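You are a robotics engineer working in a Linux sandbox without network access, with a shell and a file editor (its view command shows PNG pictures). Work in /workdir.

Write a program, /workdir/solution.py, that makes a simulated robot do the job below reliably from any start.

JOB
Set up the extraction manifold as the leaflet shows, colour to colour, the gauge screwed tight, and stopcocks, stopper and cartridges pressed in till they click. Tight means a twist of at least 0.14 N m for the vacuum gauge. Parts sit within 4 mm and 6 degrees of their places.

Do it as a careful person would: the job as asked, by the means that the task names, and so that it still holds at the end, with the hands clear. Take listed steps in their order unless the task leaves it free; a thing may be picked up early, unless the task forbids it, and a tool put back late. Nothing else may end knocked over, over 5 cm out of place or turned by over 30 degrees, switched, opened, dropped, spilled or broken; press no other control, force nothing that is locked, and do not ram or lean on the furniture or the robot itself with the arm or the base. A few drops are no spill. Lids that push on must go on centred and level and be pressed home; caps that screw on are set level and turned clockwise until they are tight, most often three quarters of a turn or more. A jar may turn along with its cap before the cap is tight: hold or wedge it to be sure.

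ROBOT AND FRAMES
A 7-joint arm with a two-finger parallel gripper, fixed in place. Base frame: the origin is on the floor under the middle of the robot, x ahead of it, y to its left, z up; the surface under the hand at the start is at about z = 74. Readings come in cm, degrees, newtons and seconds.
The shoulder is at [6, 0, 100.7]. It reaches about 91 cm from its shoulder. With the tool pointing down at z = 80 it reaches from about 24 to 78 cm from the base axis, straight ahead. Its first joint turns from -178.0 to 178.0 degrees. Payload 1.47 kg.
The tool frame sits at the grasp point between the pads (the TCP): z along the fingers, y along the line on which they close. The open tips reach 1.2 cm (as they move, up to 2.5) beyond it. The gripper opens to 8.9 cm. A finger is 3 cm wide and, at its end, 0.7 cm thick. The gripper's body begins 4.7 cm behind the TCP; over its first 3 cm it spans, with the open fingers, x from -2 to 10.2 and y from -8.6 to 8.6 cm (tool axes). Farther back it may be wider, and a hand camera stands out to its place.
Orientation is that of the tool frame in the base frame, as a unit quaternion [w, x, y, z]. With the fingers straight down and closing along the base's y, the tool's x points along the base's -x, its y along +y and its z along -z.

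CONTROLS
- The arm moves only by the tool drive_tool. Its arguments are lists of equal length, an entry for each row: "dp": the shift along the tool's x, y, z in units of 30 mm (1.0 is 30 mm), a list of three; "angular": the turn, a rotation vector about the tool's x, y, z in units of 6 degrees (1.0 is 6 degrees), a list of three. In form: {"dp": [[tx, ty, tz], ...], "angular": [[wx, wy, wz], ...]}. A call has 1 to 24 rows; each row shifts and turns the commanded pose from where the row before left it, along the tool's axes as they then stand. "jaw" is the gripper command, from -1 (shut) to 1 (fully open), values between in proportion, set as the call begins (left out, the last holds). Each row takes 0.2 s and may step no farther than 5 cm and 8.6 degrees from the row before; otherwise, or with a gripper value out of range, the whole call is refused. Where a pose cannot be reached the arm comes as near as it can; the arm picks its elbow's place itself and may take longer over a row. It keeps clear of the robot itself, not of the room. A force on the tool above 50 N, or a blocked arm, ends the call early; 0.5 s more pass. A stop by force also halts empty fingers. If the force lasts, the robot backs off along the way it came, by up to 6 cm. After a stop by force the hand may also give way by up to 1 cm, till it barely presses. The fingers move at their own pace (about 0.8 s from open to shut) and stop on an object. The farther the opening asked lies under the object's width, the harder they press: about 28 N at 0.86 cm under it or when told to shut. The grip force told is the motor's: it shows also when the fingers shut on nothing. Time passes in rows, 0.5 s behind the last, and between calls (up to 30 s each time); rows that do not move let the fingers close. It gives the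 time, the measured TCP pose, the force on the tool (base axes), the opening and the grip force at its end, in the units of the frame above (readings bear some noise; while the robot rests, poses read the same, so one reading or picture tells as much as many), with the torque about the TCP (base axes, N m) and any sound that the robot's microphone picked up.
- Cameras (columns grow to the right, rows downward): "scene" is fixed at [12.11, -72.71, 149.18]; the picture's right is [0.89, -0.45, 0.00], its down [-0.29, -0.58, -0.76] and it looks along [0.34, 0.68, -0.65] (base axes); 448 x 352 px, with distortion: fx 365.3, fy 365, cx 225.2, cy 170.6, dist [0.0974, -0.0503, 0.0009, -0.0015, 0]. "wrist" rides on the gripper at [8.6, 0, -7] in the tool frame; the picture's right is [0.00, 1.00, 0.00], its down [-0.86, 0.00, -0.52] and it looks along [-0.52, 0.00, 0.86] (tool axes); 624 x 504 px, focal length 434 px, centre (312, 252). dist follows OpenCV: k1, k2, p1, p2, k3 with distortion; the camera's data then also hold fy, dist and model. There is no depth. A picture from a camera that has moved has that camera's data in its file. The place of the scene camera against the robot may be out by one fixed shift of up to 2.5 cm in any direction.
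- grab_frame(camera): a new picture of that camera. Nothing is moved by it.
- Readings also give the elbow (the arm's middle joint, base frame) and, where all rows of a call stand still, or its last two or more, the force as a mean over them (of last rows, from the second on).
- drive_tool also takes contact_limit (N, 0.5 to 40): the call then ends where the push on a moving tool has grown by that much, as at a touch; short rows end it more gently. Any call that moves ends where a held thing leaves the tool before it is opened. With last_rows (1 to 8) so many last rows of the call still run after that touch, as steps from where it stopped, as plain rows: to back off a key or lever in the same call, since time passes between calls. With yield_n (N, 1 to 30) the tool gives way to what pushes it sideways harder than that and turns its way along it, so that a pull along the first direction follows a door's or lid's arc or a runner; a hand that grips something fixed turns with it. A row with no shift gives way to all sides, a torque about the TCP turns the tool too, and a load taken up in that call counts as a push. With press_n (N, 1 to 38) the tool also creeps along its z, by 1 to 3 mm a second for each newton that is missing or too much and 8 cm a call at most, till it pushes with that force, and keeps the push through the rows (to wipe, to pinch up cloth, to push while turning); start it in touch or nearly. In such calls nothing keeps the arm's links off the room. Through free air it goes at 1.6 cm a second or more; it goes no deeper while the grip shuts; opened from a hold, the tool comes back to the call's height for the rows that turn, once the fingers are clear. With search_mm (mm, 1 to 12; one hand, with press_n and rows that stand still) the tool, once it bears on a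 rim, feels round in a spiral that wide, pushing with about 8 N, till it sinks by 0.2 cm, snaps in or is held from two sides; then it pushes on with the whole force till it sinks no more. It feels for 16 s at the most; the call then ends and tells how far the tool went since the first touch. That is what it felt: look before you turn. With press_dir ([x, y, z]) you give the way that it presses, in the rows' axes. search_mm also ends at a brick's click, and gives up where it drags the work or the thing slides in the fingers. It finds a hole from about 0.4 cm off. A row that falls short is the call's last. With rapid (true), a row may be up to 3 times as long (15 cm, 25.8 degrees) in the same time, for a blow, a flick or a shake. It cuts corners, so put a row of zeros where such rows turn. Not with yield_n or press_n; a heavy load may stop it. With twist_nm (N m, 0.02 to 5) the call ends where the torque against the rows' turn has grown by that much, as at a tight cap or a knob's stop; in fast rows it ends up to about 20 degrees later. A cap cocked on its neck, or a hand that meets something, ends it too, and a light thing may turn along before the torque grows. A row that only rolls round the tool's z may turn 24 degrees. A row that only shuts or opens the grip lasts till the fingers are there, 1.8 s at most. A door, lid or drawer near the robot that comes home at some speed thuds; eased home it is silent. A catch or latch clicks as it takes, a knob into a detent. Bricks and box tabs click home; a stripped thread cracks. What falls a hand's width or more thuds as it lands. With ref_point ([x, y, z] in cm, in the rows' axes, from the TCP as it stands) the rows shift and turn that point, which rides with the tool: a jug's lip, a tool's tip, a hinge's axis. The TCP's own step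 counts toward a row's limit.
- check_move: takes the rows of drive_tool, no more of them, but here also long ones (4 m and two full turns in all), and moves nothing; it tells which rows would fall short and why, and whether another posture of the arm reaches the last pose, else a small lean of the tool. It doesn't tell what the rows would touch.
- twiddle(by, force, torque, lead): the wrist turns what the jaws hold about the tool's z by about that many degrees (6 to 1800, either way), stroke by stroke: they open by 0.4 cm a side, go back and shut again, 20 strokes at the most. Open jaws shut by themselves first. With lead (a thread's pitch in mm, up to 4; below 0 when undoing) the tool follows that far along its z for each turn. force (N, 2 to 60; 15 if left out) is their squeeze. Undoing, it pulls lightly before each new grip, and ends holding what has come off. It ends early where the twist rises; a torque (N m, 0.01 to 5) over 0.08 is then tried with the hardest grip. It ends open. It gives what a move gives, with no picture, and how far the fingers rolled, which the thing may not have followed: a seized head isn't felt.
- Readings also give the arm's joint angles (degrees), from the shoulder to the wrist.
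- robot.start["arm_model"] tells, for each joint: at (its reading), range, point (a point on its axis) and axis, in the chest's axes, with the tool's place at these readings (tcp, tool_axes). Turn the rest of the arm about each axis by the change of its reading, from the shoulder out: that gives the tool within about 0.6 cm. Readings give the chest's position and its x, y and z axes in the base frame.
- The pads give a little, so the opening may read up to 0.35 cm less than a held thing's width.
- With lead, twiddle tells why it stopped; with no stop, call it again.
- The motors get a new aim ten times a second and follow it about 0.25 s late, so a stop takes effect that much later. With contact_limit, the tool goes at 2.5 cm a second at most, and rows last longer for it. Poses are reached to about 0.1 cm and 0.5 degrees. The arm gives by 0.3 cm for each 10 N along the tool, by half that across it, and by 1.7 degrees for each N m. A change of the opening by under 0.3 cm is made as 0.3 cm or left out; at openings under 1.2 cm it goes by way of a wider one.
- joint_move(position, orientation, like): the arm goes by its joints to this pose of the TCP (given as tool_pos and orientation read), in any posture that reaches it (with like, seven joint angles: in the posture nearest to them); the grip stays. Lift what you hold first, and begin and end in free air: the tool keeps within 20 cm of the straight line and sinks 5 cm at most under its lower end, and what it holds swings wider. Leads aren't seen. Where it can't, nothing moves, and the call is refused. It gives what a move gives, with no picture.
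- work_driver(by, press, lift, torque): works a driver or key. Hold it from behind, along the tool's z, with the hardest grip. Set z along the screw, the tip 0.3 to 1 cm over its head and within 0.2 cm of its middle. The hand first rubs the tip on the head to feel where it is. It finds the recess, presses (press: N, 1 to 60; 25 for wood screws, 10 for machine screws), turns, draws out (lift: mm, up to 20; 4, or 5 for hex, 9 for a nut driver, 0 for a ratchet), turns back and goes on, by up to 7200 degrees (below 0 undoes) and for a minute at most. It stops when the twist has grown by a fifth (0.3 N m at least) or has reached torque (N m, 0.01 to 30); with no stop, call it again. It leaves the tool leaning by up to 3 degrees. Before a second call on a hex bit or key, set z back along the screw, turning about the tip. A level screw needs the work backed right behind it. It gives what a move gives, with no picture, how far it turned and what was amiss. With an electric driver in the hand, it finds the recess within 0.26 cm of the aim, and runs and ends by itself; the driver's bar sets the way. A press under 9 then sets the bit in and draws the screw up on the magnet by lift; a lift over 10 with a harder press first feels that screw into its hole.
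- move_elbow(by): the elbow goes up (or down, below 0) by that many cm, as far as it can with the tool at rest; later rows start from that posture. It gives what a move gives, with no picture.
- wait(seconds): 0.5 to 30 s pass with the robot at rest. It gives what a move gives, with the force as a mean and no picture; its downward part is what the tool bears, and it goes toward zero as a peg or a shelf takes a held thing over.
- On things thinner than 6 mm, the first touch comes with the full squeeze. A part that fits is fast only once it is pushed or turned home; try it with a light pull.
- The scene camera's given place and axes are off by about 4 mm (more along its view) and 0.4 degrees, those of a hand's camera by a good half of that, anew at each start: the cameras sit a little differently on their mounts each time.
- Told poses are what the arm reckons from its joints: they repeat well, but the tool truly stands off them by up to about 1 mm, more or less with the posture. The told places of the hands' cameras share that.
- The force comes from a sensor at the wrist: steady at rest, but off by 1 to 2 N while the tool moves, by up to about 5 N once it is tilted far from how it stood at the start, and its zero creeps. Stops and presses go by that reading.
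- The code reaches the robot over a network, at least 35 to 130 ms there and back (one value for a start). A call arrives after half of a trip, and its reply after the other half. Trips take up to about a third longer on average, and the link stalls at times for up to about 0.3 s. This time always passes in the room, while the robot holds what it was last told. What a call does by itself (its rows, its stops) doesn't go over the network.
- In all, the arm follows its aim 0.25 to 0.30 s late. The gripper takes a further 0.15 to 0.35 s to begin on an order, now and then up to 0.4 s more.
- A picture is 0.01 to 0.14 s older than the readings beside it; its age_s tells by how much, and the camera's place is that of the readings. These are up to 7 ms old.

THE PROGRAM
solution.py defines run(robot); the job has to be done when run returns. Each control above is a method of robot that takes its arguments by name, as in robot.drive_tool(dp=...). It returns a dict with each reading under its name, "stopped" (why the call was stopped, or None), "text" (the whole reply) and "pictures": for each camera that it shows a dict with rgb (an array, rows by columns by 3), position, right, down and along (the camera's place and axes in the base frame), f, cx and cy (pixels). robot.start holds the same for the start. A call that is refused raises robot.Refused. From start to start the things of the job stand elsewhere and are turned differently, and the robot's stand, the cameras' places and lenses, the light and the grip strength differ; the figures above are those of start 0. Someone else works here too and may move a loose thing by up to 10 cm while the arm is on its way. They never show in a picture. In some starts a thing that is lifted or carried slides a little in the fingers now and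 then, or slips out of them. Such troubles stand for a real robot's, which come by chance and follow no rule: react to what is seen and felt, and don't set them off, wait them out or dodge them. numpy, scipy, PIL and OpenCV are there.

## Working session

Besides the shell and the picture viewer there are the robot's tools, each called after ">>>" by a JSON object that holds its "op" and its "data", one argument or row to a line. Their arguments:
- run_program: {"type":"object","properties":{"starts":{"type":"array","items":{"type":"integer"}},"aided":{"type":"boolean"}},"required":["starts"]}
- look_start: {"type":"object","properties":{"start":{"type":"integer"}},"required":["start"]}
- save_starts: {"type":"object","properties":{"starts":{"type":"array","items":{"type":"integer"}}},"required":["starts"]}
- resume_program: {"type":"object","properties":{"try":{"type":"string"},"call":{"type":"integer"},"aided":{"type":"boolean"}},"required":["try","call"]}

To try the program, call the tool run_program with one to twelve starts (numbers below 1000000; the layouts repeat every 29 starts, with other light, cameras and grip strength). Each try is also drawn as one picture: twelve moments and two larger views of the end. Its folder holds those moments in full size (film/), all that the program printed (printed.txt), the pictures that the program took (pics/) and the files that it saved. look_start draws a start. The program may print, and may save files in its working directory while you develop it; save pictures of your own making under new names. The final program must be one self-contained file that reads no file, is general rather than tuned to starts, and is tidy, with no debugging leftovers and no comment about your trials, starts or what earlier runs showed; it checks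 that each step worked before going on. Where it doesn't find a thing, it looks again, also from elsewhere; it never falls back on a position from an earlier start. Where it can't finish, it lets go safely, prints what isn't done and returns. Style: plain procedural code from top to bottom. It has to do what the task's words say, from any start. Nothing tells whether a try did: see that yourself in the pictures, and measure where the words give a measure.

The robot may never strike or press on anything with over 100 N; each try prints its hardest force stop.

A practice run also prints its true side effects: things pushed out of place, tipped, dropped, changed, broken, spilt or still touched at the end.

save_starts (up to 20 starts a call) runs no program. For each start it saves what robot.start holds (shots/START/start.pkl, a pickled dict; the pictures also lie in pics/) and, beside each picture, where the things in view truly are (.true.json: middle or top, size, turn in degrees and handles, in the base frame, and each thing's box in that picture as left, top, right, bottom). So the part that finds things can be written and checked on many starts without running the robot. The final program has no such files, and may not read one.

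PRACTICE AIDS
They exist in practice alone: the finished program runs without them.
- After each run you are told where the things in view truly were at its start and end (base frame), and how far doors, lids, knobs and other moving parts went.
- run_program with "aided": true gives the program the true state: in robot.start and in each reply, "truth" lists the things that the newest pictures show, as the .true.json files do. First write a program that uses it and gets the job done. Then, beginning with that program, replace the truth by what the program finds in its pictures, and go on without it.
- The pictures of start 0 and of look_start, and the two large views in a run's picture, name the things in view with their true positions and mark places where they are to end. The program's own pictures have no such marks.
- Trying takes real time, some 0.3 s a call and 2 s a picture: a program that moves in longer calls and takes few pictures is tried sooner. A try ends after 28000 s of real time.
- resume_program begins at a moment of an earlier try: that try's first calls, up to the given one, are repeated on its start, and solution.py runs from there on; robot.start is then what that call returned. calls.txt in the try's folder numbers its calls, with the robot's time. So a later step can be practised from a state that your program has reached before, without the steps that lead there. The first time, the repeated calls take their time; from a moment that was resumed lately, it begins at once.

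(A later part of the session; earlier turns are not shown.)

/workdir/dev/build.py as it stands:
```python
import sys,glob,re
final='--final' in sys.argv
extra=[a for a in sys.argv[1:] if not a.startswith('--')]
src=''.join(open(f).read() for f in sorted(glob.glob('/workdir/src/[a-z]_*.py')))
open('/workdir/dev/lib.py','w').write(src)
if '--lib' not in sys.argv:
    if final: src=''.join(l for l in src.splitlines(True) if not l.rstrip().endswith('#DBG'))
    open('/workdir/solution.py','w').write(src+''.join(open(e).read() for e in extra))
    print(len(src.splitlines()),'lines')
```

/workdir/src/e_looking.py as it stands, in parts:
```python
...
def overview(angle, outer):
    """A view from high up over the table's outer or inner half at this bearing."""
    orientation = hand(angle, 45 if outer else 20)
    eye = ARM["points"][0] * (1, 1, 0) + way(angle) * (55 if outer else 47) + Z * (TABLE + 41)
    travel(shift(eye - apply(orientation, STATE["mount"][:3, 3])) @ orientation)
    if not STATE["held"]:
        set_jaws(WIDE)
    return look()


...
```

```bash
cd /workdir; cat src/f_planning.py src/g_handling.py src/h_steps.py
```

```text
# ---------------------------------------------------------------- choosing how to hold and where to put

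SEATS = {  # (part, base): how high the part's origin sits over the base's, and how deep the part goes in
    ("gauge", "brass"): (12.05, 0.6), ("gauge", "gauge stand"): (5.6, 1.1),
    ("rack", "tank"): (0.8, 12.0), ("lid", "tank"): (10.0, 2.8),
    ("tube", "rack"): (10.5, 5.7), ("tube", "tube stand"): (10.5, 3.5),
    ("stopper", "lid"): (6.9, 0.75), ("cartridge", "stopcock"): (6.65, 0.75),
    ("stopcock", "lid"): (8.1, 0.75), ("stopcock", "stopcock stand"): (4.7, 0.75)}
FROM_ABOVE = {"tube": 2.0, "gauge": 1.9, "stopcock": 0.7}    # how far the fingers come down a standing part
FROM_BEHIND = {"tube": 2.5, "gauge": 1.4, "stopcock": 0.4, "stopper": 0.45, "cartridge": 2.9}    # and a lying one
FINS = {"rack": (11.3, 4.0, 2.8, 2.8), "lid": (6.6, 4.4, 1.25, 2.2)}    # height, length, grip on faces and on ends
LOOSE = 0.9    # how far the jaws open to let go


def home_of(name):
    """The thing on which a part belongs in the end."""
    return {"gauge": "brass", "rack": "tank", "lid": "tank", "tube": "rack", "stopper": "lid", "stopcock": "lid",
            "cartridge": f"{colour_of(name)} stopcock"}[kind_of(name)]


def depth_in(name, base):
    return SEATS[kind_of(name), kind_of(base)][1] if base else 0.0


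def seats(name, base):
    """The poses in which a part can sit in this base, in the base's frame."""
    kind = kind_of(name)
    if base in HOLES:
        taken = [(inverse(THINGS[base]) @ THINGS[rider])[0, 3] for rider in riders_of(base) if rider != name]
        places = [x for x in HOLES[base][0] if all(abs(x - other) > 1 for other in taken)]
    elif base in ("rack", "lid"):
        places = [PLACES[colour_of(name)]]
    else:
        places = [GAUGE_PORT[0] * (base == "brass")]
    spins = [0] if kind in FINS else [-90] if (kind, base) == ("stopcock", "lid") else range(0, 360, 15)
    return [level((x, 0, SEATS[kind, kind_of(base)][0]), spin) for x in places for spin in spins]


def holding(point, orientation, width, cost, fitting):
    """A hold that has the fingers' lowest part at this point. A fitting one lets the part be put in its seat."""
    corner = 1.6 * np.sign(np.round(orientation[2, 0], 2))
    return dict(tool=shift(point) @ orientation @ shift((corner, 0, -fingertip(width))),
                width=width, cost=cost, fitting=fitting)


def holds(name):
    """The ways to take a thing as it now rests, in the frame of its site, the plainest first."""
    kind, pose = kind_of(name), THINGS[name]
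    if kind in FINS:
        top, length, on_faces, on_ends = FINS[kind]
        return [holding(Z * (top - grip), hand(angle + side, pitch), width, cost + abs(pitch) / 15, True)
                for pitch in (0, 12, 24, 36, 48, -12, -24) for side in (0, 180)
                for angle, width, grip, cost in ((90, 1.2, on_faces, 0), (0, length, on_ends, 2))]
    radius, body, length = PARTS[kind]
    if not lying(pose):
        pitches, asides = {"tube": ((0, 10, 20, -10), (0, 0.5, -0.5)), "gauge": ((0, 20, 40, -20), (0,))}.get(
            kind, ((0,), (0,)))
        return [holding(-Z * FROM_ABOVE[kind] + way(angle) * aside, hand(angle, pitch), 2 * radius,
                        abs(pitch) / 5 + abs(aside) / 2 + abs(wrap(angle - 180)) / 40 * (kind == "stopcock"), True)
                for pitch in pitches for aside in asides for angle in range(0, 360, 15)] * (kind in FROM_ABOVE)
    low = -Z * (pose[2, 3] - TABLE - max(0.1, radius - 1))
    pitches = (60, 52, 66, 45) if body > 4 else (60, 66, 54)
    found = [holding(X * FROM_BEHIND[kind] + low, hand(0, pitch), 2 * radius, abs(pitch - 60) / 5, True)
             for pitch in pitches]
    across = 2.05 if kind == "stopcock" and abs(pose[2, 0]) < 0.6 else 2 * radius
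    waist = {"stopcock": 2.0, "cartridge": 3.6}.get(kind, body / 2)
    for pitch, skew, side in itertools.product((0, 20, 40, 55, -20), (0, 12, -12, 24, -24), (0, 180)):
        cost = abs(pitch) / 20 + abs(skew) / 6
        found += [holding(X * (waist + along) + low, hand(side + skew, pitch), across, cost + abs(along), False)
                  for along in ((0, 1, -1) if pitch == 0 or body > 4 else (0,))]
        if length < 8 and abs(skew) < 20:
            found.append(holding(X * length / 2 + low, hand(side + skew + 90, pitch), length, cost + 3, False))
    return found


def effort(boxes, pose, gap, away):
    """How awkward it is for the hand to be at this pose and to draw away from it; infinite if it cannot."""
    room = np.inf
    for share in (0, 1, 0.5, 0.2):
        room = min(room, clearance(boxes, shift(away * share) @ pose, gap, low=True))
        if room < -0.05:
            return np.inf
    joints = np.abs(np.degrees(posture(pose)))
    return 3 * max(0, 0.6 - room) + 0.5 * max(0, 2 - room) + (joints[4] + joints[6]) / 120


def rate(boxes, pose, hold):
    """The hold on a thing at this pose, with the opening and the way in that suit it best, and its whole cost."""
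    tool, best = site(pose) @ hold["tool"], dict(hold, cost=np.inf)
    if posture(tool) is None:
        return best
    for slant, (play, extra) in itertools.product((0, 1, 9), ((1.4, 0), (0.8, 1))):
        if best["cost"] > hold["cost"] + extra + slant + 1:
            away, opening = 5 * unit(Z - slant * tool[:3, 2]), min(hold["width"] + play, WIDE)
            cost = hold["cost"] + extra + min(slant, 2) + effort(boxes, tool, opening, away)
            if cost < best["cost"]:
                best = dict(hold, cost=cost, opening=opening, away=away)
    return best


def best_seat(name, grip, width, base):
    """The seat in this base that is easiest to reach with this grip: its cost and its pose there."""
    upright_only = base == home_of(name) and kind_of(name) in ("gauge", "stopcock")
    if base not in THINGS or (kind_of(name), kind_of(base)) not in SEATS or upright_only and grip[2, 2] > -0.99:
        return np.inf, None
    boxes, away = surroundings(name), Z * (depth_in(name, base) + 4)
    return min(((effort(boxes, THINGS[base] @ seat @ inverse(grip), width + LOOSE, away), seat)
                for seat in seats(name, base)), key=lambda one: one[0], default=(np.inf, None))


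def best_spot(name, grip, width, rest, next_hold):
    """A free place on the table for a thing that rested like this, where the next hold on it comes easy."""
    boxes, load, best = surroundings(name), load_points(name), (np.inf, None)
    centre = corners(BOXES[kind_of(name)][0]).mean(0)
    here = apply(rest, centre) * (1, 1, 0)
    places = STATE["spots"] * (1, 1, 0)
    costs = (np.linalg.norm(places - here, axis=1) / 40
             + np.maximum(0, 5 - distances(boxes, STATE["spots"] + Z)) / 2)
    for first, spot in sorted(zip(costs, places), key=lambda one: one[0])[:60]:
        for spin in range(0, 360, 30):
            pose = level(spot, bearing(spot)[0] + spin - heading(site(rest)[:3, 0])) @ shift(-here) @ rest
            if first + 1 < best[0] and distances(boxes, apply(pose, load)).min() > 1.5:
                cost = first + effort(boxes, site(pose) @ next_hold["tool"], next_hold["width"] + 1.4, 5 * Z)
                if cost < best[0]:
                    cost += effort(boxes, pose @ inverse(grip), width + LOOSE, 5 * Z)
                    best = min(best, (cost, pose), key=lambda one: one[0])
    return best


def plan(name):
    """The best hold on a thing, the base to take it to and its pose there. The base None is the table."""
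    pose, options = THINGS[name], holds(name)
    boxes = surroundings(name) if kind_of(name) in PARTS else surroundings()
    fitting = sorted((rate(boxes, pose, hold) for hold in options if hold["fitting"]), key=lambda hold: hold["cost"])
    best = (np.inf, None, None, None)
    for detour, base in ((0, home_of(name)), (4, f"{kind_of(name)} stand"), (10, None)):
        if best[0] < detour or base == ON.get(name, "") or base is None and name in ON:
            continue
        ranked = fitting if base or kind_of(name) in FINS else sorted(
            (rate(boxes, pose, hold) for hold in options if not hold["fitting"]), key=lambda hold: hold["cost"])
        for tried, hold in enumerate(ranked):
            if detour + hold["cost"] >= best[0] or best[0] < np.inf and tried > (12 if base else 1):
                break
            grip = inverse(site(pose) @ hold["tool"]) @ pose
            cost, seat = (best_seat(name, grip, hold["width"], base) if base
                          else best_spot(name, grip, hold["width"], pose, options[0]))
            best = min(best, (detour + hold["cost"] + cost, hold, base, seat), key=lambda one: one[0])
    if best[0] == np.inf:
        raise RuntimeError(f"there is no way to take the {name}")
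    note(f"plan {name} -> {best[2]} cost {best[0]:.1f} hold {best[1]['cost']:.1f} w{best[1]['width']:.1f} pitch {np.degrees(np.arcsin(best[1]['tool'][2, 0])):.0f} head {heading(best[1]['tool'][:3, 0]):.0f} seat {best[3][:3, 3].round(1)} {heading(site(best[3])[:3, 0]):.0f}")  #DBG
    return best[1:]


# ---------------------------------------------------------------- taking and putting

HOPS = [(0, 0), (1, 0), (-1, 0), (0, 1), (0, -1), (2, 0), (-2, 0), (1, 1), (-1, -1), (1, -1), (-1, 1), (3, 0), (-3, 0)]
CLICKING = ("stopper", "stopcock", "cartridge")


def rise(height):
    if not glide(shift(Z * height) @ tool_pose(), 0.6, contact_limit=12):
        raise RuntimeError("the hand met something as it rose")


def lower(goal, mouth=0.0):
    """Go straight down to a little under a pose till something is felt, slowly at the mouth and at the end."""
    height, poses = (tool_pose() - goal)[2, 3], []
    while height > -0.35:
        height -= 0.06 if height < 0.7 or abs(height - mouth) < 0.55 else 0.3
        poses.append(shift(Z * height) @ goal)
    return not follow(poses, contact_limit=3)


def press(force, rows=6):
    """Push straight down with this force, giving way to the sides."""
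    order("drive_tool", dp=STILL * rows, angular=STILL * rows, press_n=force, yield_n=2,
          press_dir=(-tool_pose()[2, :3]).tolist())
    note(f"press {force} F{STATE['reading']['ft_force']} at {THINGS[STATE['held']][:3, 3].round(2) if STATE['held'] else 0}")  #DBG


def grasp(name, hold):
    """Come in over a thing, look once more, close the jaws on it and lift it free."""
    set_jaws(hold["opening"])
    before = site(THINGS[name])
    travel(shift(hold["away"]) @ before @ hold["tool"])
    if not measure([look()], name):
        locate(name)
        set_jaws(hold["opening"])
    if apart(before, THINGS[name]) > 1 or np.linalg.norm(turn_between(before, site(THINGS[name]))) > 20:
        raise RuntimeError(f"the {name} was not where it had been")
    goal = site(THINGS[name]) @ hold["tool"]
    travel(shift(hold["away"]) @ goal)
    glide(shift(0.1 * hold["away"]) @ goal, 0.5, contact_limit=4)
    if hold["fitting"] and lying(THINGS[name]) and name != "gauge" and lower(goal):
        error = Z * np.clip((tool_pose() - goal)[2, 3] + 0.18, -0.2, 0.2)
        note(f"touch {(tool_pose() - goal)[2, 3] + 0.18:.2f}")  #DBG
        THINGS[name], goal = shift(error) @ THINGS[name], shift(error) @ goal
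    settle(goal)
    if apart(tool_pose(), goal) > 0.35:
        raise RuntimeError(f"the fingers met something beside the {name}")
    gap = order("drive_tool", dp=STILL, angular=STILL, jaw=-1)["finger_gap"]
    note(f"gap {gap} for {hold['width']}")  #DBG
    if gap < 0.5 or hold["fitting"] and not -0.5 < gap - hold["width"] < 0.3:
        set_jaws(hold["opening"])
        raise RuntimeError(f"the fingers did not get a true hold on the {name}")
    error = inverse(tool_pose()) @ goal    # the jaws centre and square the thing; the rest of the error stays
    grip = shift(error[:3, 3] * (1, 0, 1)) @ turn(Y, turn_between(np.eye(4), error)[1]) @ inverse(goal) @ THINGS[name]
    STATE.update(held=name, grip=grip, width=max(gap, hold["width"] - 0.2), rest=THINGS[name], source=ON.pop(name, None))
    rise(depth_in(name, STATE["source"]) + 0.8)


def let_go(base):
    name, STATE["held"] = STATE["held"], None
    if base:
        ON[name] = base
    set_jaws(STATE["width"] + LOOSE)
    rise(5)


def line_up(name, base, seat):
    """Bring the held part over its seat, and measure both with the hand turned as it will be."""
    def hover():
        return shift(Z * (depth_in(name, base) + 1.5)) @ THINGS[base] @ seat @ inverse(STATE["grip"])

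    if base == "tank":
        dial = THINGS["gauge"]
        if not measure([look_at("gauge", dial[:3, 3], 24)], "gauge") or apart(dial, THINGS["gauge"]) > 0.4:
            raise RuntimeError("the tank was not where it had been")
        travel(hover())
        measure([look()], name)
        return travel(hover())
    for _ in range(2):
        mouth = apply(THINGS[base] @ seat, Z * (depth_in(name, base) - PARTS[kind_of(name)][2]))
        views, boxes = [], surroundings()
        lookouts = [viewpoint(mouth, distance, frame(hover()[:3, :3]), 20) for distance in (16, 19, 22, 26, 30)]
        for pose in [pose for pose in lookouts if room_at(boxes, pose) > 1.5][:1] + [hover()]:
            travel(pose)
            views.append(look())
        measure(views[-1:], name)
        if all(measure(views, one) for one in ["lid"] * (kind_of(base) == "stopcock") + [base]):
            return None
        locate("lid" if kind_of(base) == "stopcock" else base)
    raise RuntimeError(f"the {base} could not be measured")


def insert(name, base, seat):
    """Lower the held part into its seat; where it meets the rim, try again a little to each side."""
    depth = depth_in(name, base)
    target = THINGS[base] @ seat
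    goal = target @ inverse(STATE["grip"])
    aside = turn(Z, heading(goal[:3, 0]))
    tip = apply(STATE["grip"], -Z * PARTS[kind_of(name)][2] if kind_of(name) in PARTS else 0 * Z)
    for hop in HOPS:
        offset = shift(apply(aside, (*hop, 0)) * (0.16 if kind_of(name) in CLICKING else 0.25))
        settle(shift(Z * (depth + 0.35)) @ offset @ goal, tip)
        lower(offset @ goal, depth)
        note(f"hop {hop} h{(THINGS[name] - target)[2, 3]:.2f} off {(apply(tool_pose(), tip) - apply(goal, tip))[:2].round(2)}")  #DBG
        if (THINGS[name] - target)[2, 3] > 0.15:
            press(5, 4)
        height = (THINGS[name] - target)[2, 3]
        if height < min(0.4, depth / 2):
            return
        rise(depth + 0.35 - height)
    raise RuntimeError(f"the {name} would not go into the {base}")


def press_till_click(name):
    for force in (12, 18, 24, 31):
        if not STATE["clicked"]:
            press(force)
    press(2, 4)
    if not STATE["clicked"]:
        rise(2)
        raise RuntimeError(f"the {name} did not click")


def screw_tight():
    """Turn the gauge till the twist is well over what is asked; the jaws end open."""
    STATE["held"], ON["gauge"], rolled = None, "brass", 0
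    for _ in range(4):
        reply = order("twiddle", by=1080, force=15, torque=0.2, lead=1)
        rolled += reply["fingers rolled"]
        note(f"twiddle {rolled}")  #DBG
        if "rose to the torque" in str(reply["stopped"]):
            break
    THINGS["gauge"] = THINGS["brass"] @ shift(GAUGE_PORT * X + Z * 11.6)
    rise(5)
    if "rose to the torque" not in str(reply["stopped"]):
        raise RuntimeError("the gauge did not come tight")


def put(name, base, seat):
    """Set the held thing into a seat of this base, or down on the table, and let go."""
    if base is None:
        goal = seat @ inverse(STATE["grip"])
        travel(shift(2.5 * Z) @ goal)
        lower(goal)
        return let_go(None)
    line_up(name, base, seat)
    STATE["clicked"] = False
    insert(name, base, seat)
    if base == "brass":
        screw_tight()
    else:
        if base == home_of(name) and kind_of(name) in CLICKING:
            press_till_click(name)
        let_go(base)
    if not measure([look()], name):
        locate(name)
    if base == home_of(name) == ON.get(name):
        note(f"seated {name} {(inverse(THINGS[base] @ seat) @ THINGS[name])[:3, 3].round(2)} {turn_between(THINGS[base] @ seat, THINGS[name]).round(1)}")  #DBG
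        DONE.add(name)
    return None


def put_back(name):
    """Set the held thing down where it is safe: in the stand that it came from, or on the table."""
    base = STATE["source"]
    if base:
        cost, seat = best_seat(name, STATE["grip"], STATE["width"], base)
    else:
        same = dict(tool=inverse(site(STATE["rest"])) @ STATE["rest"] @ inverse(STATE["grip"]), width=STATE["width"])
        cost, seat = best_spot(name, STATE["grip"], STATE["width"], STATE["rest"], same)
    put(name, base, seat) if cost < np.inf else put(name, None, STATE["rest"])


# ---------------------------------------------------------------- the job

STEPS = ["gauge", "rack", *[f"{colour} tube" for colour in HUES], "lid", "stopper",
         *[f"{colour} {kind}" for kind in ("stopcock", "cartridge") for colour in HUES]]


def install(name):
    """Move a part, by way of a stand or a better place if need be, till it is home."""
    troubles = 0
    for _ in range(12):
        try:
            if STATE["held"]:
                put_back(name)
            if home_of(name) in ("tank", "brass"):
                locate("tank")
            if kind_of(name) == "tube" and name not in THINGS:
                read_tubes()
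            locate(name)
            hold, base, seat = plan(name)
            grasp(name, hold)
            put(name, base, seat)
        except RuntimeError as trouble:
            print(f"At the {name}: {trouble}.")
            note(f"TROUBLE {name}: {trouble}")  #DBG
            troubles += 1
        if name in DONE:
            return
        if troubles > 5:
            break
    raise RuntimeError(f"the {name} could not be put in its place")


def stand_clear():
    """Set down what is still held and take the hand away from the work."""
    try:
        if STATE["held"]:
            put_back(STATE["held"])
        overview(bearing(THINGS["tank"][:3, 3])[0] if "tank" in THINGS else 0, False)
    except RuntimeError as trouble:
        print(f"While standing clear: {trouble}.")


def run(robot):
    STATE.update(robot=robot, reading=robot.start, held=None, clicked=False, correction=np.eye(4))
    STATE["mount"] = inverse(tool_pose()) @ told_camera(robot.start["pictures"]["wrist"])
    load_arm(robot.start)
    try:
        take_stock()
        note("survey done")  #DBG
        calibrate()
        for name in STEPS:
            note(f"=== {name}")  #DBG
            install(name)
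    except RuntimeError as trouble:
        print(f"Stopped: {trouble}.")
    stand_clear()
    undone = [name for name in STEPS if name not in DONE]
    print("Not done: " + ", ".join(undone) if undone else "The manifold is set up.")
```

```bash
cd /workdir; sed -i 's/(55 if outer else 47)/(55 if outer else 50)/' src/e_looking.py; python dev/build.py
```

```text
1540 lines
```

>>> {"op": "run_program", "data": {
  "starts": [0,9]
}}

```text
start 0: the program ran to its end; ended at 3443 s after 2146 calls; force stops 0; side effects: none; picture: runs/015_start0/film.png
truly, at the start (base frame, cm): collection rack middle [51.0, 44.6, 79.6], turned -91.0 degrees; manifold lid middle [71.1, 50.6, 77.3], turned -31.0 degrees; red collection tube middle [39.2, 45.8, 79.5], turned -95.0 degrees; yellow collection tube middle [40.1, 55.9, 79.5], turned -95.0 degrees; green collection tube middle [38.9, 42.4, 79.5], turned -95.0 degrees; blue collection tube middle [39.8, 52.5, 79.5], turned -95.0 degrees; purple collection tube middle [39.5, 49.2, 79.5], turned -95.0 degrees; red stopcock middle [82.5, -18.0, 74.7], turned 9.0 degrees; red extraction cartridge middle [39.9, -37.4, 74.9], turned 130.0 degrees; yellow stopcock middle [36.8, -9.0, 74.5], turned -139.0 degrees; yellow extraction cartridge middle [71.7, 12.3, 74.9], turned -1.0 degrees; green stopcock middle [42.4, -6.8, 74.5], turned -6.0 degrees; green extraction cartridge middle [42.2, 7.0, 74.9], turned -167.0 degrees; blue stopcock middle [65.6, -2.2, 74.5], turned -133.0 degrees; blue extraction cartridge middle [47.9, 15.3, 74.9], turned 104.0 degrees; purple stopcock middle [73.5, -2.4, 74.5], turned -120.0 degrees
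truly, at the end (base frame, cm): collection rack middle [57.0, 17.6, 80.4], turned -90.0 degrees; manifold lid middle [57.0, 17.6, 87.3], turned -90.0 degrees; red stopcock middle [57.2, 26.1, 90.1], turned 89.0 degrees; red extraction cartridge middle [57.0, 26.1, 94.9], turned -8.0 degrees; yellow stopcock middle [56.8, 23.1, 90.1], turned -89.0 degrees; yellow extraction cartridge middle [45.1, 32.0, 74.9], turned 125.0 degrees; green stopcock middle [56.8, 20.1, 90.1], turned -90.0 degrees; green extraction cartridge middle [42.2, 7.0, 74.9], turned -167.0 degrees; blue stopcock middle [56.8, 15.1, 90.1], turned -90.0 degrees; blue extraction cartridge middle [47.9, 15.3, 74.9], turned 104.0 degrees; purple stopcock middle [56.8, 12.1, 90.1], turned -89.0 degrees; purple extraction cartridge middle [51.0, -0.5, 74.9], turned 107.0 degrees; blanking stopper middle [57.0, 9.1, 89.6], turned 6.0 degrees; vacuum gauge middle [57.0, 0.3, 83.3], turned -5.0 degrees; vacuum tank middle [57.0, 14.3, 80.4], turned -90.0 degrees; gauge stand middle [40.5, -15.0, 74.9], turned -90.0 degrees
At the lid: the lid would not go into the tank.
At the red stopcock: the red stopcock was not where it had been.
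At the red stopcock: there is no clear way for the arm.
At the red cartridge: the red cartridge would not go into the red stopcock.
At the red cartridge: the red cartridge would not go into the red stopcock.
At the yellow cartridge: the yellow cartridge would not go into the yellow stopcock.
At the yellow cartridge: the yellow cartridge would not go into the yellow stopcock.
At the yellow cartridge: the yellow cartridge would not go into the yellow stopcock.
At the yellow cartridge: the yellow cartridge would not go into the yellow stopcock.
At the yellow cartridge: the yellow cartridge would not go into the yellow stopcock.
At the yellow cartridge: the yellow cartridge would not go into the yellow stopcock.
Stopped: the yellow cartridge could not be put in its place.
Not done: yellow cartridge, green cartridge, blue cartridge, purple cartridge

start 9: the program ran to its end; ended at 2454 s after 1613 calls; force stops 0; side effects: none; picture: runs/015_start9/film.png
truly, at the start (base frame, cm): collection rack middle [47.1, 37.6, 79.6], turned -93.0 degrees; manifold lid middle [61.7, 39.9, 77.3], turned -89.0 degrees; red collection tube middle [35.4, 30.5, 79.5], turned -90.0 degrees; yellow collection tube middle [35.3, 40.7, 79.5], turned -90.0 degrees; green collection tube middle [35.4, 27.1, 79.5], turned -90.0 degrees; blue collection tube middle [35.4, 37.3, 79.5], turned -90.0 degrees; purple collection tube middle [35.4, 33.9, 79.5], turned -90.0 degrees; red stopcock middle [30.4, 4.0, 74.7], turned 82.0 degrees; red extraction cartridge middle [51.4, -20.9, 74.9], turned 177.0 degrees; yellow stopcock middle [52.4, -47.6, 74.5], turned 59.0 degrees; yellow extraction cartridge middle [67.6, -20.3, 74.9], turned -94.0 degrees; green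 stopcock middle [63.2, -7.5, 74.5], turned -115.0 degrees; green extraction cartridge middle [71.4, -41.3, 74.9], turned 117.0 degrees; blue stopcock middle [41.5, -42.5, 74.7], turned -110.0 degrees; blue extraction cartridge middle [50.9, -27.6, 74.9], turned -18.0 degrees; purple stopcock middle [75.6, -32.2, 74.5], turned 121.0 degrees
truly, at the end (base frame, cm): collection rack middle [52.0, 7.5, 80.4], turned -90.0 degrees; manifold lid middle [51.9, 7.5, 87.3], turned -90.0 degrees; red stopcock middle [51.7, 16.0, 90.1], turned -90.0 degrees; red extraction cartridge middle [51.4, -20.9, 74.9], turned 177.0 degrees; yellow stopcock middle [52.1, 13.0, 90.1], turned 90.0 degrees; yellow extraction cartridge middle [67.6, -20.3, 74.9], turned -94.0 degrees; green stopcock middle [51.7, 10.0, 90.1], turned -90.0 degrees; blue stopcock middle [51.7, 5.0, 90.1], turned -90.0 degrees; blue extraction cartridge middle [50.9, -27.6, 74.9], turned -18.0 degrees; purple stopcock middle [51.8, 1.9, 90.2], turned -47.0 degrees; purple extraction cartridge middle [37.1, 0.7, 74.9], turned 101.0 degrees; blanking stopper middle [51.9, -1.0, 89.6], turned -4.0 degrees; vacuum gauge middle [51.9, -9.7, 83.3], turned -36.0 degrees; vacuum tank middle [52.0, 4.2, 80.4], turned -90.0 degrees; collection tube stand middle [35.4, 33.9, 76.0], turned -90.0 degrees; leaflet middle [85.3, -2.8, 87.3], turned -80.0 degrees
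At the rack: the rack would not go into the tank.
The red cartridge has been moved.
The red cartridge has been moved.
At the purple stopcock: the purple stopcock slipped out of the fingers.
At the purple stopcock: the purple stopcock is not to be found.
At the purple stopcock: the purple stopcock is not to be found.
At the purple stopcock: the purple stopcock is not to be found.
At the purple stopcock: the purple stopcock is not to be found.
At the purple stopcock: the purple stopcock is not to be found.
Stopped: the purple stopcock could not be put in its place.
Not done: purple stopcock, red cartridge, yellow cartridge, green cartridge, blue cartridge, purple cartridge
```

```bash
cd /workdir; wc runs/015_start0/log.txt; sed -n 1,200p runs/015_start0/log.txt | cut -c1-170
```

```text
  950 14631 78943 runs/015_start0/log.txt
36 t40 survey done
39 t49 measure stopcock stand 0.82 d[0.12 0.1  0.12] r[-0.   0.   1.1] at [ 51.06 -18.42  74.12]
39 t49 measure stopcock stand 0.72 d[0.21 0.02 0.05] r[-0.   0.  -1.3] at [ 51.08 -11.99  74.05]
39 t49 measure stopcock stand 0.68 d[0.34 0.11 0.03] r[ 0.   0.  -4.2] at [51.07 -8.73 74.03]
39 t49 measure stopcock stand 0.82 d[0.25 0.01 0.12] r[-0.   0.   0.9] at [ 51.06 -18.42  74.12]
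57 t72 calibrate 0.95 [ 51.02 -18.49  73.97] [ 0.06 -0.02  0.38]
57 t72 === gauge
60 t77 measure tank 0.86 d[-1.35  0.06 -0.03] r[0.3 0.1 4.7] at [57.04 17.59 73.97]
60 t77 measure tank 0.86 d[-0.3  -0.04 -0.03] r[0.3 0.1 0.9] at [57.04 17.59 73.97]
63 t82 measure gauge 1.00 d[0.03 0.05 0.01] r[0. 0. 0.] at [ 37.84 -28.89  78.81]
63 t82 measure gauge 1.00 d[ 0.06 -0.05  0.01] r[0. 0. 0.] at [ 37.84 -28.89  78.81]
63 t82 plan gauge -> brass cost 0.6 hold 0.1 w4.1 pitch 0 head -45 seat [17.2  0.  12. ] 135
67 t88 measure gauge 0.61 d[-0.04 -0.   -0.04] r[-0.  -0.1 -0. ] at [ 37.81 -28.89  78.77]
70 t94 gap 4.12 for 4.1
79 t106 measure gauge 0.57 d[-0.07  0.01 -0.56] r[-0.1  1.1  0.2] at [57.08  0.24 87.42]
79 t106 measure brass 0.70 d[ 0.03 -0.08  0.07] r[-0.3 -0.  -0. ] at [57.06 17.51 74.04]
83 t114 drive_tool: stopped in row 19: the force on the tool changed by as much  heard None F[-0.6, -1.3, -0.8] at [56.98, 0.31, 87.04]
83 t114 hop (0, 0) h-0.09 off [0.04 0.02]
84 t181 twiddle 1060.0
85 t202 twiddle: the twist at the wrist rose to the torque asked for heard None F[-0.5, -0.3, -0.1] at [57.0, 0.3, 86.85]
85 t202 twiddle 1061.0
88 t206 measure gauge 0.65 d[-0.04  0.01  0.  ] r[ 0.  -0.1 -0. ] at [57.    0.29 85.64]
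88 t206 seated gauge [-0.02  0.04 -0.45] [ 0.00e+00 -1.00e-01 -1.35e+02]
88 t206 === rack
92 t210 measure tank 0.14 d[ 0.    1.03 -0.  ] r[0.  0.  5.8] at [75.62  2.08 82.89]
92 t210 measure tank 0.13 d[ 0.22 -0.79  0.02] r[0.  0.  0.3] at [72.91 14.56 82.91]
92 t210 measure tank 0.28 d[-5.24  1.2   0.  ] r[  0.   -0.  -14.6] at [ 52.95 -16.09  82.89]
92 t210 measure tank 0.88 d[ 0.01 -0.04  0.02] r[0.  0.  0.1] at [57.04 17.55 73.99]
95 t214 measure tube stand 0.63 d[-0.06  0.51 -0.03] r[-0.   0.   0.3] at [40.64 49.12 73.97]
95 t214 measure rack 1.00 d[ 0.04  0.09 -0.05] r[ 0.1 -0.  -0.4] at [50.96 44.66 73.95]
95 t214 measure rack 1.00 d[ 0.12 -0.04 -0.05] r[ 0.1  0.  -0.4] at [50.96 44.66 73.95]
95 t214 plan rack -> tank cost 1.6 hold 1.3 w1.2 pitch 0 head 90 seat [0.  0.  0.8] 0
100 t221 measure rack 1.00 d[-0.03  0.   -0.01] r[ 0.1  0.1 -0.1] at [50.94 44.66 73.94]
105 t228 gap 1.2 for 1.2
111 t236 measure gauge 0.62 d[0.02 0.05 0.03] r[-0.  -0.1 -0.1] at [57.04  0.29 85.67]
115 t241 measure rack 0.99 d[-0.07 -0.01  0.71] r[ 0.1 -0.6  0.2] at [56.88 17.38 87.5 ]
121 t256 drive_tool: stopped in row 24: the force on the tool changed by as much  heard None F[-1.5, -0.3, -2.2] at [57.09, 17.52, 88.79]
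121 t256 hop (0, 0) h2.28 off [ 0.09 -0.01]
122 t257 press 5 F[-0.8, -0.2, -2.8] at [57.13 17.47 76.11]
125 t266 drive_tool: stopped in row 15: the force on the tool changed by as much  heard None F[-0.9, -0.5, -2.5] at [57.16, 17.59, 98.19]
125 t266 hop (1, 0) h11.68 off [0.09 0.11]
126 t268 press 5 F[-1.9, 0.1, -2.3] at [57.15 17.63 85.93]
130 t276 drive_tool: stopped in row 23: the force on the tool changed by as much  heard None F[0.8, -0.3, -2.0] at [56.82, 17.48, 96.28]
130 t276 hop (-1, 0) h9.77 off [-0.21 -0.  ]
131 t278 press 5 F[1.0, 0.1, -2.3] at [56.81 17.57 83.66]
136 t285 drive_tool: stopped in row 12: the force on the tool changed by as much  heard None F[-0.5, -1.1, -2.4] at [57.0, 17.75, 98.31]
136 t285 hop (0, 1) h11.80 off [-0.    0.17]
137 t287 press 5 F[-0.1, -3.4, 1.5] at [57.09 17.67 86.35]
142 t294 drive_tool: stopped in row 14: the force on the tool changed by as much  heard None F[-0.3, 0.3, -2.4] at [57.0, 17.27, 98.18]
142 t294 hop (0, -1) h11.67 off [-0.05 -0.19]
143 t295 press 5 F[-0.4, 0.0, -2.6] at [57.01 17.36 85.53]
148 t302 drive_tool: stopped in row 11: the force on the tool changed by as much  heard None F[-0.8, -0.4, -2.0] at [57.51, 17.55, 98.41]
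148 t302 hop (2, 0) h11.90 off [0.56 0.02]
149 t304 press 5 F[-1.7, 0.4, 3.6] at [57.64 17.58 86.66]
154 t311 drive_tool: stopped in row 13: the force on the tool changed by as much  heard None F[0.7, -0.2, -2.2] at [56.59, 17.47, 98.28]
154 t311 hop (-2, 0) h11.77 off [-0.32  0.01]
155 t312 press 5 F[2.0, -0.3, -1.4] at [56.79 17.59 86.  ]
160 t319 drive_tool: stopped in row 12: the force on the tool changed by as much  heard None F[-0.2, -0.2, -1.9] at [57.34, 17.73, 98.42]
160 t319 hop (1, 1) h11.91 off [0.31 0.2 ]
161 t320 press 5 F[-1.4, -0.7, 2.9] at [57.41 17.76 86.68]
168 t336 drive_tool: stopped in row 4: the force on the tool changed by as much a heard None F[-0.9, 0.7, -2.5] at [56.75, 17.34, 87.48]
168 t336 hop (-1, -1) h0.97 off [-0.23 -0.21]
169 t338 press 5 F[-0.6, 2.1, -2.1] at [56.82 17.34 75.14]
173 t343 measure rack 1.00 d[ 0.16  0.03 -0.42] r[-0.2  0.1 -0.2] at [56.98 17.37 74.72]
173 t343 seated rack [ 0.18 -0.07 -0.06] [-0.  -0.2 -0.1]
173 t343 === red tube
177 t347 measure tube stand 0.94 d[ 0.09  0.21 -0.07] r[0.  0.  0.6] at [39.49 49.21 73.93]
177 t347 measure tube stand 0.93 d[ 0.14 -0.2  -0.07] r[ 0.   0.  -2.4] at [39.49 49.21 73.93]
180 t352 tubes ('green', 'red', 'purple', 'blue', 'yellow') [1.0, 1.0, 1.0, 1.0, 1.0]
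183 t356 measure red tube 0.91 d[0.06 0.05 0.  ] r[ 0.1 -0.  -0. ] at [39.25 45.87 84.43]
183 t356 plan red tube -> rack cost 3.9 hold 0.8 w1.6 pitch 0 head 0 seat [-8.5  0.  10.5] 180
190 t370 measure red tube 1.00 d[-0.08 -0.19  0.01] r[-0.1  0.  -0.1] at [39.16 45.68 84.44]
195 t376 gap 1.6 for 1.6
205 t392 measure red tube 0.54 d[0.01 0.01 0.09] r[-0.2 -1.2 -0.6] at [56.99 25.87 92.56]
205 t392 measure rack 0.96 d[-0.03  0.    0.01] r[-0. -0. -0.] at [56.95 17.37 74.74]
210 t406 drive_tool: stopped in row 21: the force on the tool changed by as much  heard None F[-0.6, -0.4, 0.5] at [56.98, 25.9, 85.69]
210 t406 hop (0, 0) h0.03 off [-0.05 -0.02]
214 t410 measure red tube 0.63 d[0.02 0.05 0.  ] r[-0.   0.   0.6] at [57.01 25.87 85.29]
214 t410 seated red tube [ 0.02 -0.03  0.03] [0.3 0.  1. ]
214 t410 === yellow tube
222 t421 measure yellow tube 0.93 d[0.01 0.08 0.01] r[ 0.1 -0.  -0. ] at [40.13 56.06 84.44]
222 t421 plan yellow tube -> rack cost 3.9 hold 0.7 w1.6 pitch 0 head 0 seat [-5.5  0.  10.5] 180
230 t437 measure yellow tube 0.94 d[-0.05 -0.21  0.01] r[-0.1  0.  -0.1] at [40.08 55.84 84.45]
234 t443 gap 1.6 for 1.6
243 t459 measure yellow tube 0.55 d[0.01 0.02 0.02] r[-0.2 -1.1 -0.4] at [56.98 22.85 92.46]
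243 t459 measure rack 0.98 d[0.02 0.16 0.01] r[-0. -0.  0.] at [56.97 17.53 74.75]
246 t465 drive_tool: stopped in row 18: the force on the tool changed by as much  heard None F[-0.6, -0.3, 0.3] at [57.04, 23.11, 90.91]
246 t465 hop (0, 0) h5.15 off [0.04 0.08]
247 t467 press 5 F[-0.5, -0.9, -0.1] at [57.06 23.02 89.65]
253 t481 drive_tool: stopped in row 19: the force on the tool changed by as much  heard None F[-0.5, -0.1, 0.3] at [57.01, 23.22, 85.76]
253 t481 hop (1, 0) h0.00 off [0.01 0.19]
257 t486 measure yellow tube 0.72 d[-0.01 -0.09  0.02] r[ 0.   0.  -0.2] at [57.03 23.09 85.28]
257 t486 seated yellow tube [ 0.08 -0.02  0.02] [ 0.1 -0.1 -0.2]
257 t486 === green tube
264 t494 measure green tube 0.83 d[0.01 0.08 0.  ] r[ 0.1  0.  -0. ] at [38.88 42.52 84.43]
264 t494 plan green tube -> rack cost 3.2 hold 0.0 w1.6 pitch 0 head -30 seat [-2.5  0.  10.5] -150
270 t506 measure green tube 0.88 d[-0.05 -0.23  0.  ] r[-0.1  0.1  0.3] at [38.84 42.29 84.43]
275 t512 gap 1.52 for 1.6
287 t529 measure green tube 0.49 d[0.   0.01 0.06] r[ 0.1 -1.4  0.3] at [57.02 19.99 92.52]
287 t529 measure rack 0.87 d[0.03 0.16 0.01] r[ 0.2  0.  -0. ] at [57.   17.69 74.76]
291 t540 drive_tool: stopped in row 15: the force on the tool changed by as much  heard None F[0.0, -1.5, -0.1] at [57.02, 20.1, 85.92]
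291 t540 hop (0, 0) h0.19 off [ 0.01 -0.07]
292 t542 press 5 F[-2.0, -2.7, 6.6] at [57.05 20.11 85.27]
296 t547 measure green tube 0.56 d[-0.02  0.05  0.01] r[0. 0. 0.] at [57.02 20.16 85.28]
296 t547 seated green tube [ 0.02 -0.    0.01] [-0.   0.  -0.5]
296 t547 === blue tube
302 t555 measure blue tube 0.59 d[ 0.01  0.08 -0.  ] r[ 0. -0. -0.] at [39.82 52.67 84.43]
302 t555 plan blue tube -> rack cost 3.8 hold 0.7 w1.6 pitch 0 head 0 seat [ 2.5  0.  10.5] 180
309 t569 measure blue tube 0.86 d[-0.03 -0.24 -0.01] r[-0.1 -0.  -0.1] at [39.79 52.43 84.41]
314 t576 gap 1.6 for 1.6
323 t591 measure blue tube 0.55 d[-0.   -0.    0.13] r[ 0.4 -1.3  1. ] at [57.02 15.17 92.6 ]
323 t591 measure rack 0.84 d[ 0.03 -0.01  0.02] r[ 0.1 -0.  -0. ] at [57.03 17.68 74.77]
327 t598 drive_tool: stopped in row 17: the force on the tool changed by as much  heard None F[-0.4, -0.3, 0.1] at [57.05, 14.97, 90.54]
327 t598 hop (0, 0) h4.83 off [ 0.06 -0.14]
328 t599 press 5 F[-2.3, -2.6, 4.1] at [57.1  15.01 89.71]
331 t606 drive_tool: stopped in row 18: the force on the tool changed by as much  heard None F[0.0, -0.9, 0.4] at [57.1, 15.27, 90.97]
331 t606 hop (1, 0) h5.26 off [0.01 0.15]
332 t607 press 5 F[-1.1, -2.8, 4.9] at [57.11 15.26 90.43]
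338 t620 drive_tool: stopped in row 18: the force on the tool changed by as much  heard None F[-0.2, -0.2, 0.6] at [57.07, 14.77, 85.76]
338 t620 hop (-1, 0) h0.05 off [ 0.03 -0.25]
342 t625 measure blue tube 0.65 d[-0.06  0.31  0.  ] r[0.  0.  0.1] at [57.01 15.14 85.31]
342 t625 seated blue tube [0.02 0.04 0.06] [-0.  -0.2  0.4]
342 t625 === purple tube
349 t634 measure purple tube 0.43 d[0.01 0.09 0.  ] r[ 0. -0. -0.] at [39.51 49.29 84.43]
349 t634 measure purple tube 0.42 d[0.18 0.26 0.  ] r[0. 0. 0.] at [39.48 49.24 84.5 ]
349 t634 measure purple tube 0.43 d[0.01 0.09 0.  ] r[ 0. -0. -0.] at [39.51 49.29 84.43]
352 t638 measure tube stand 1.00 d[ 0.11  0.12 -0.06] r[0.  0.  0.4] at [39.49 49.21 73.94]
352 t638 measure tube stand 1.00 d[-0.01 -0.    0.  ] r[0. 0. 0.] at [39.49 49.21 73.93]
355 t642 measure purple tube 0.47 d[ 0.03  0.09 -0.  ] r[ 0. -0. -0.] at [39.52 49.3  84.44]
355 t642 plan purple tube -> rack cost 3.1 hold 0.0 w1.6 pitch 0 head -30 seat [ 5.5  0.  10.5] -150
362 t654 measure purple tube 0.70 d[-0.1  -0.22 -0.  ] r[-0.1  0.   0.1] at [39.42 49.07 84.44]
366 t660 gap 1.55 for 1.6
376 t675 measure purple tube 0.49 d[0.01 0.01 0.  ] r[ 0.2 -1.   0.4] at [57.02 12.15 92.42]
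376 t675 measure rack 0.93 d[-0.01 -0.05 -0.  ] r[0.1 0.  0. ] at [57.01 17.63 74.77]
379 t686 drive_tool: stopped in row 19: the force on the tool changed by as much  heard None F[0.0, -0.4, 0.1] at [57.01, 12.07, 85.74]
379 t686 hop (0, 0) h-0.00 off [ 0.04 -0.02]
383 t691 measure purple tube 0.54 d[-0.03  0.01  0.01] r[0.  0.  0.3] at [57.   12.06 85.24]
383 t691 seated purple tube [0.01 0.02 0.  ] [-0.2  0.1  0.3]
383 t691 === lid
388 t697 measure tank 0.75 d[-0.02 -0.02 -0.01] r[0.1 0.  0.8] at [57.02 17.52 73.98]
388 t697 measure tank 0.80 d[-0.04  0.   -0.02] r[-0.  0.  0.] at [57.01 17.55 73.97]
391 t701 measure lid 0.99 d[ 0.02  0.01 -0.01] r[ 0.   0.  -0.1] at [71.14 50.6  73.99]
391 t701 measure lid 0.99 d[-0.17 -0.46 -0.01] r[ 0.   0.  -0.2] at [71.14 50.6  73.99]
391 t701 plan lid -> tank cost 6.0 hold 5.0 w1.2 pitch 36 head 90 seat [ 0.  0. 10.] 0
395 t706 measure lid 0.90 d[ 0.03  0.03 -0.01] r[0. 0. 0.] at [71.16 50.63 73.98]
400 t712 gap 1.2 for 1.2
406 t720 measure gauge 0.74 d[ 0.03  0.02 -0.02] r[0. 0. 0.] at [57.03  0.32 85.64]
412 t729 measure lid 0.62 d[-0.18 -0.03 -0.12] r[ 0.4 -2.   0.6] at [56.77 17.54 88.32]
416 t736 drive_tool: stopped in row 17: the force on the tool changed by as much  heard None F[-0.1, 0.9, -1.9] at [56.77, 17.54, 94.59]
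416 t736 hop (0, 0) h2.22 off [ 0. -0.]
417 t738 press 5 F[-0.1, 0.9, -2.4] at [57.01 17.45 85.67]
421 t744 drive_tool: stopped in row 13: the force on the tool changed by as much  heard None F[0.1, 0.9, -1.4] at [57.05, 17.5, 95.06]
421 t744 hop (1, 0) h2.69 off [0.32 0.05]
422 t745 press 5 F[0.3, -0.7, 3.2] at [57.35 17.51 86.64]
427 t756 drive_tool: stopped in row 22: the force on the tool changed by as much  heard None F[0.9, 1.1, -3.2] at [56.62, 17.46, 93.38]
427 t756 hop (-1, 0) h1.00 off [-0.23 -0.07]
428 t757 press 5 F[2.0, 2.2, -2.4] at [56.8  17.41 84.39]
432 t764 drive_tool: stopped in row 13: the force on the tool changed by as much  heard None F[0.4, 0.6, -2.2] at [56.72, 17.71, 94.84]
432 t764 hop (0, 1) h2.47 off [-0.04  0.16]
433 t765 press 5 F[1.0, -0.3, -2.3] at [56.93 17.62 86.17]
438 t772 drive_tool: stopped in row 14: the force on the tool changed by as much  heard None F[0.6, 2.0, -2.1] at [56.72, 17.38, 94.85]
438 t772 hop (0, -1) h2.47 off [-0.08 -0.15]
439 t774 press 5 F[0.9, 3.0, -2.4] at [56.93 17.42 86.04]
444 t781 drive_tool: stopped in row 14: the force on the tool changed by as much  heard None F[0.6, 0.7, -0.6] at [57.32, 17.55, 95.06]
444 t781 hop (2, 0) h2.69 off [0.55 0.05]
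445 t782 press 5 F[-1.0, 0.5, 3.6] at [57.6  17.59 86.64]
450 t788 drive_tool: stopped in row 7: the force on the tool changed by as much a heard None F[0.4, 1.3, -1.4] at [56.28, 17.62, 95.34]
450 t788 hop (-2, 0) h2.96 off [-0.52  0.11]
451 t790 press 5 F[2.2, -0.9, 2.4] at [56.52 17.61 86.83]
456 t796 drive_tool: stopped in row 12: the force on the tool changed by as much  heard None F[0.5, 0.7, -1.0] at [57.02, 17.72, 95.05]
456 t796 hop (1, 1) h2.68 off [0.23 0.18]
457 t798 press 5 F[0.3, 0.9, 3.2] at [57.3  17.71 86.64]
462 t806 drive_tool: stopped in row 14: the force on the tool changed by as much  heard None F[0.5, 2.1, -2.4] at [56.57, 17.37, 94.84]
462 t806 hop (-1, -1) h2.46 off [-0.22 -0.14]
463 t807 press 5 F[0.7, 3.4, -1.3] at [56.75 17.38 86.06]
466 t812 drive_tool: stopped in row 12: the force on the tool changed by as much  heard None F[0.8, 1.4, -1.4] at [57.05, 17.35, 95.08]
466 t812 hop (1, -1) h2.70 off [ 0.23 -0.22]
467 t814 press 5 F[0.7, 2.7, 3.4] at [57.3  17.29 86.65]
471 t820 drive_tool: stopped in row 13: the force on the tool changed by as much  heard None F[0.5, -0.4, -2.1] at [56.48, 17.69, 94.88]
471 t820 hop (-1, 1) h2.51 off [-0.29  0.12]
472 t821 press 5 F[1.2, -1.5, 0.5] at [56.83 17.65 86.33]
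477 t829 drive_tool: stopped in row 11: the force on the tool changed by as much  heard None F[0.3, 0.7, -1.3] at [57.55, 17.54, 95.08]
477 t829 hop (3, 0) h2.70 off [ 0.71 -0.01]
478 t830 press 5 F[1.8, 1.8, 2.9] at [57.75 17.52 86.64]
481 t836 drive_tool: stopped in row 6: the force on the tool changed by as much a heard None F[0.3, 1.0, -1.2] at [55.98, 17.51, 95.34]
481 t836 hop (-3, 0) h2.97 off [-0.81 -0.01]
482 t838 press 5 F[0.8, 0.1, 3.0] at [56.25 17.49 86.92]
483 t839 TROUBLE lid: the lid would not go into the tank
488 t851 drive_tool: stopped in row 10: the force on the tool changed by as much  heard None F[0.4, 1.1, -1.5] at [56.91, 41.3, 83.02]
494 t861 measure tank 0.71 d[-0.01 -0.02  0.02] r[0.1 0.1 0.9] at [57.03 17.53 73.99]
494 t861 measure tank 0.73 d[0.02 0.01 0.01] r[-0.  0.  0.] at [57.03 17.56 73.98]
497 t864 measure lid 0.99 d[ 0.03 -0.04 -0.02] r[ 0.1 -0.1 -0.3] at [56.99 41.27 73.98]
497 t864 measure lid 0.95 d[-0.02  0.2  -0.52] r[ 0.  -0.   0.1] at [56.98 41.27 74.09]
497 t864 plan lid -> tank cost 3.0 hold 2.8 w1.2 pitch 0 head 90 seat [ 0.  0. 10.] 0
501 t871 measure lid 0.70 d[-0.03 -0.01 -0.01] r[ 0.2  0.1 -0. ] at [56.96 41.26 73.98]
504 t876 gap 1.2 for 1.2
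509 t887 measure gauge 0.62 d[-0.03 -0.05  0.04] r[-0. -0. -0.] at [57.03  0.28 85.69]
513 t892 measure lid 0.57 d[-0.05 -0.    0.47] r[ 0.  -1.1  0.2] at [57.   17.44 87.84]
518 t901 drive_tool: stopped in row 20: the force on the tool changed by as much  heard None F[-0.4, -0.4, -2.9] at [56.91, 17.49, 93.27]
518 t901 hop (0, 0) h1.01 off [-0.01  0.03]
```

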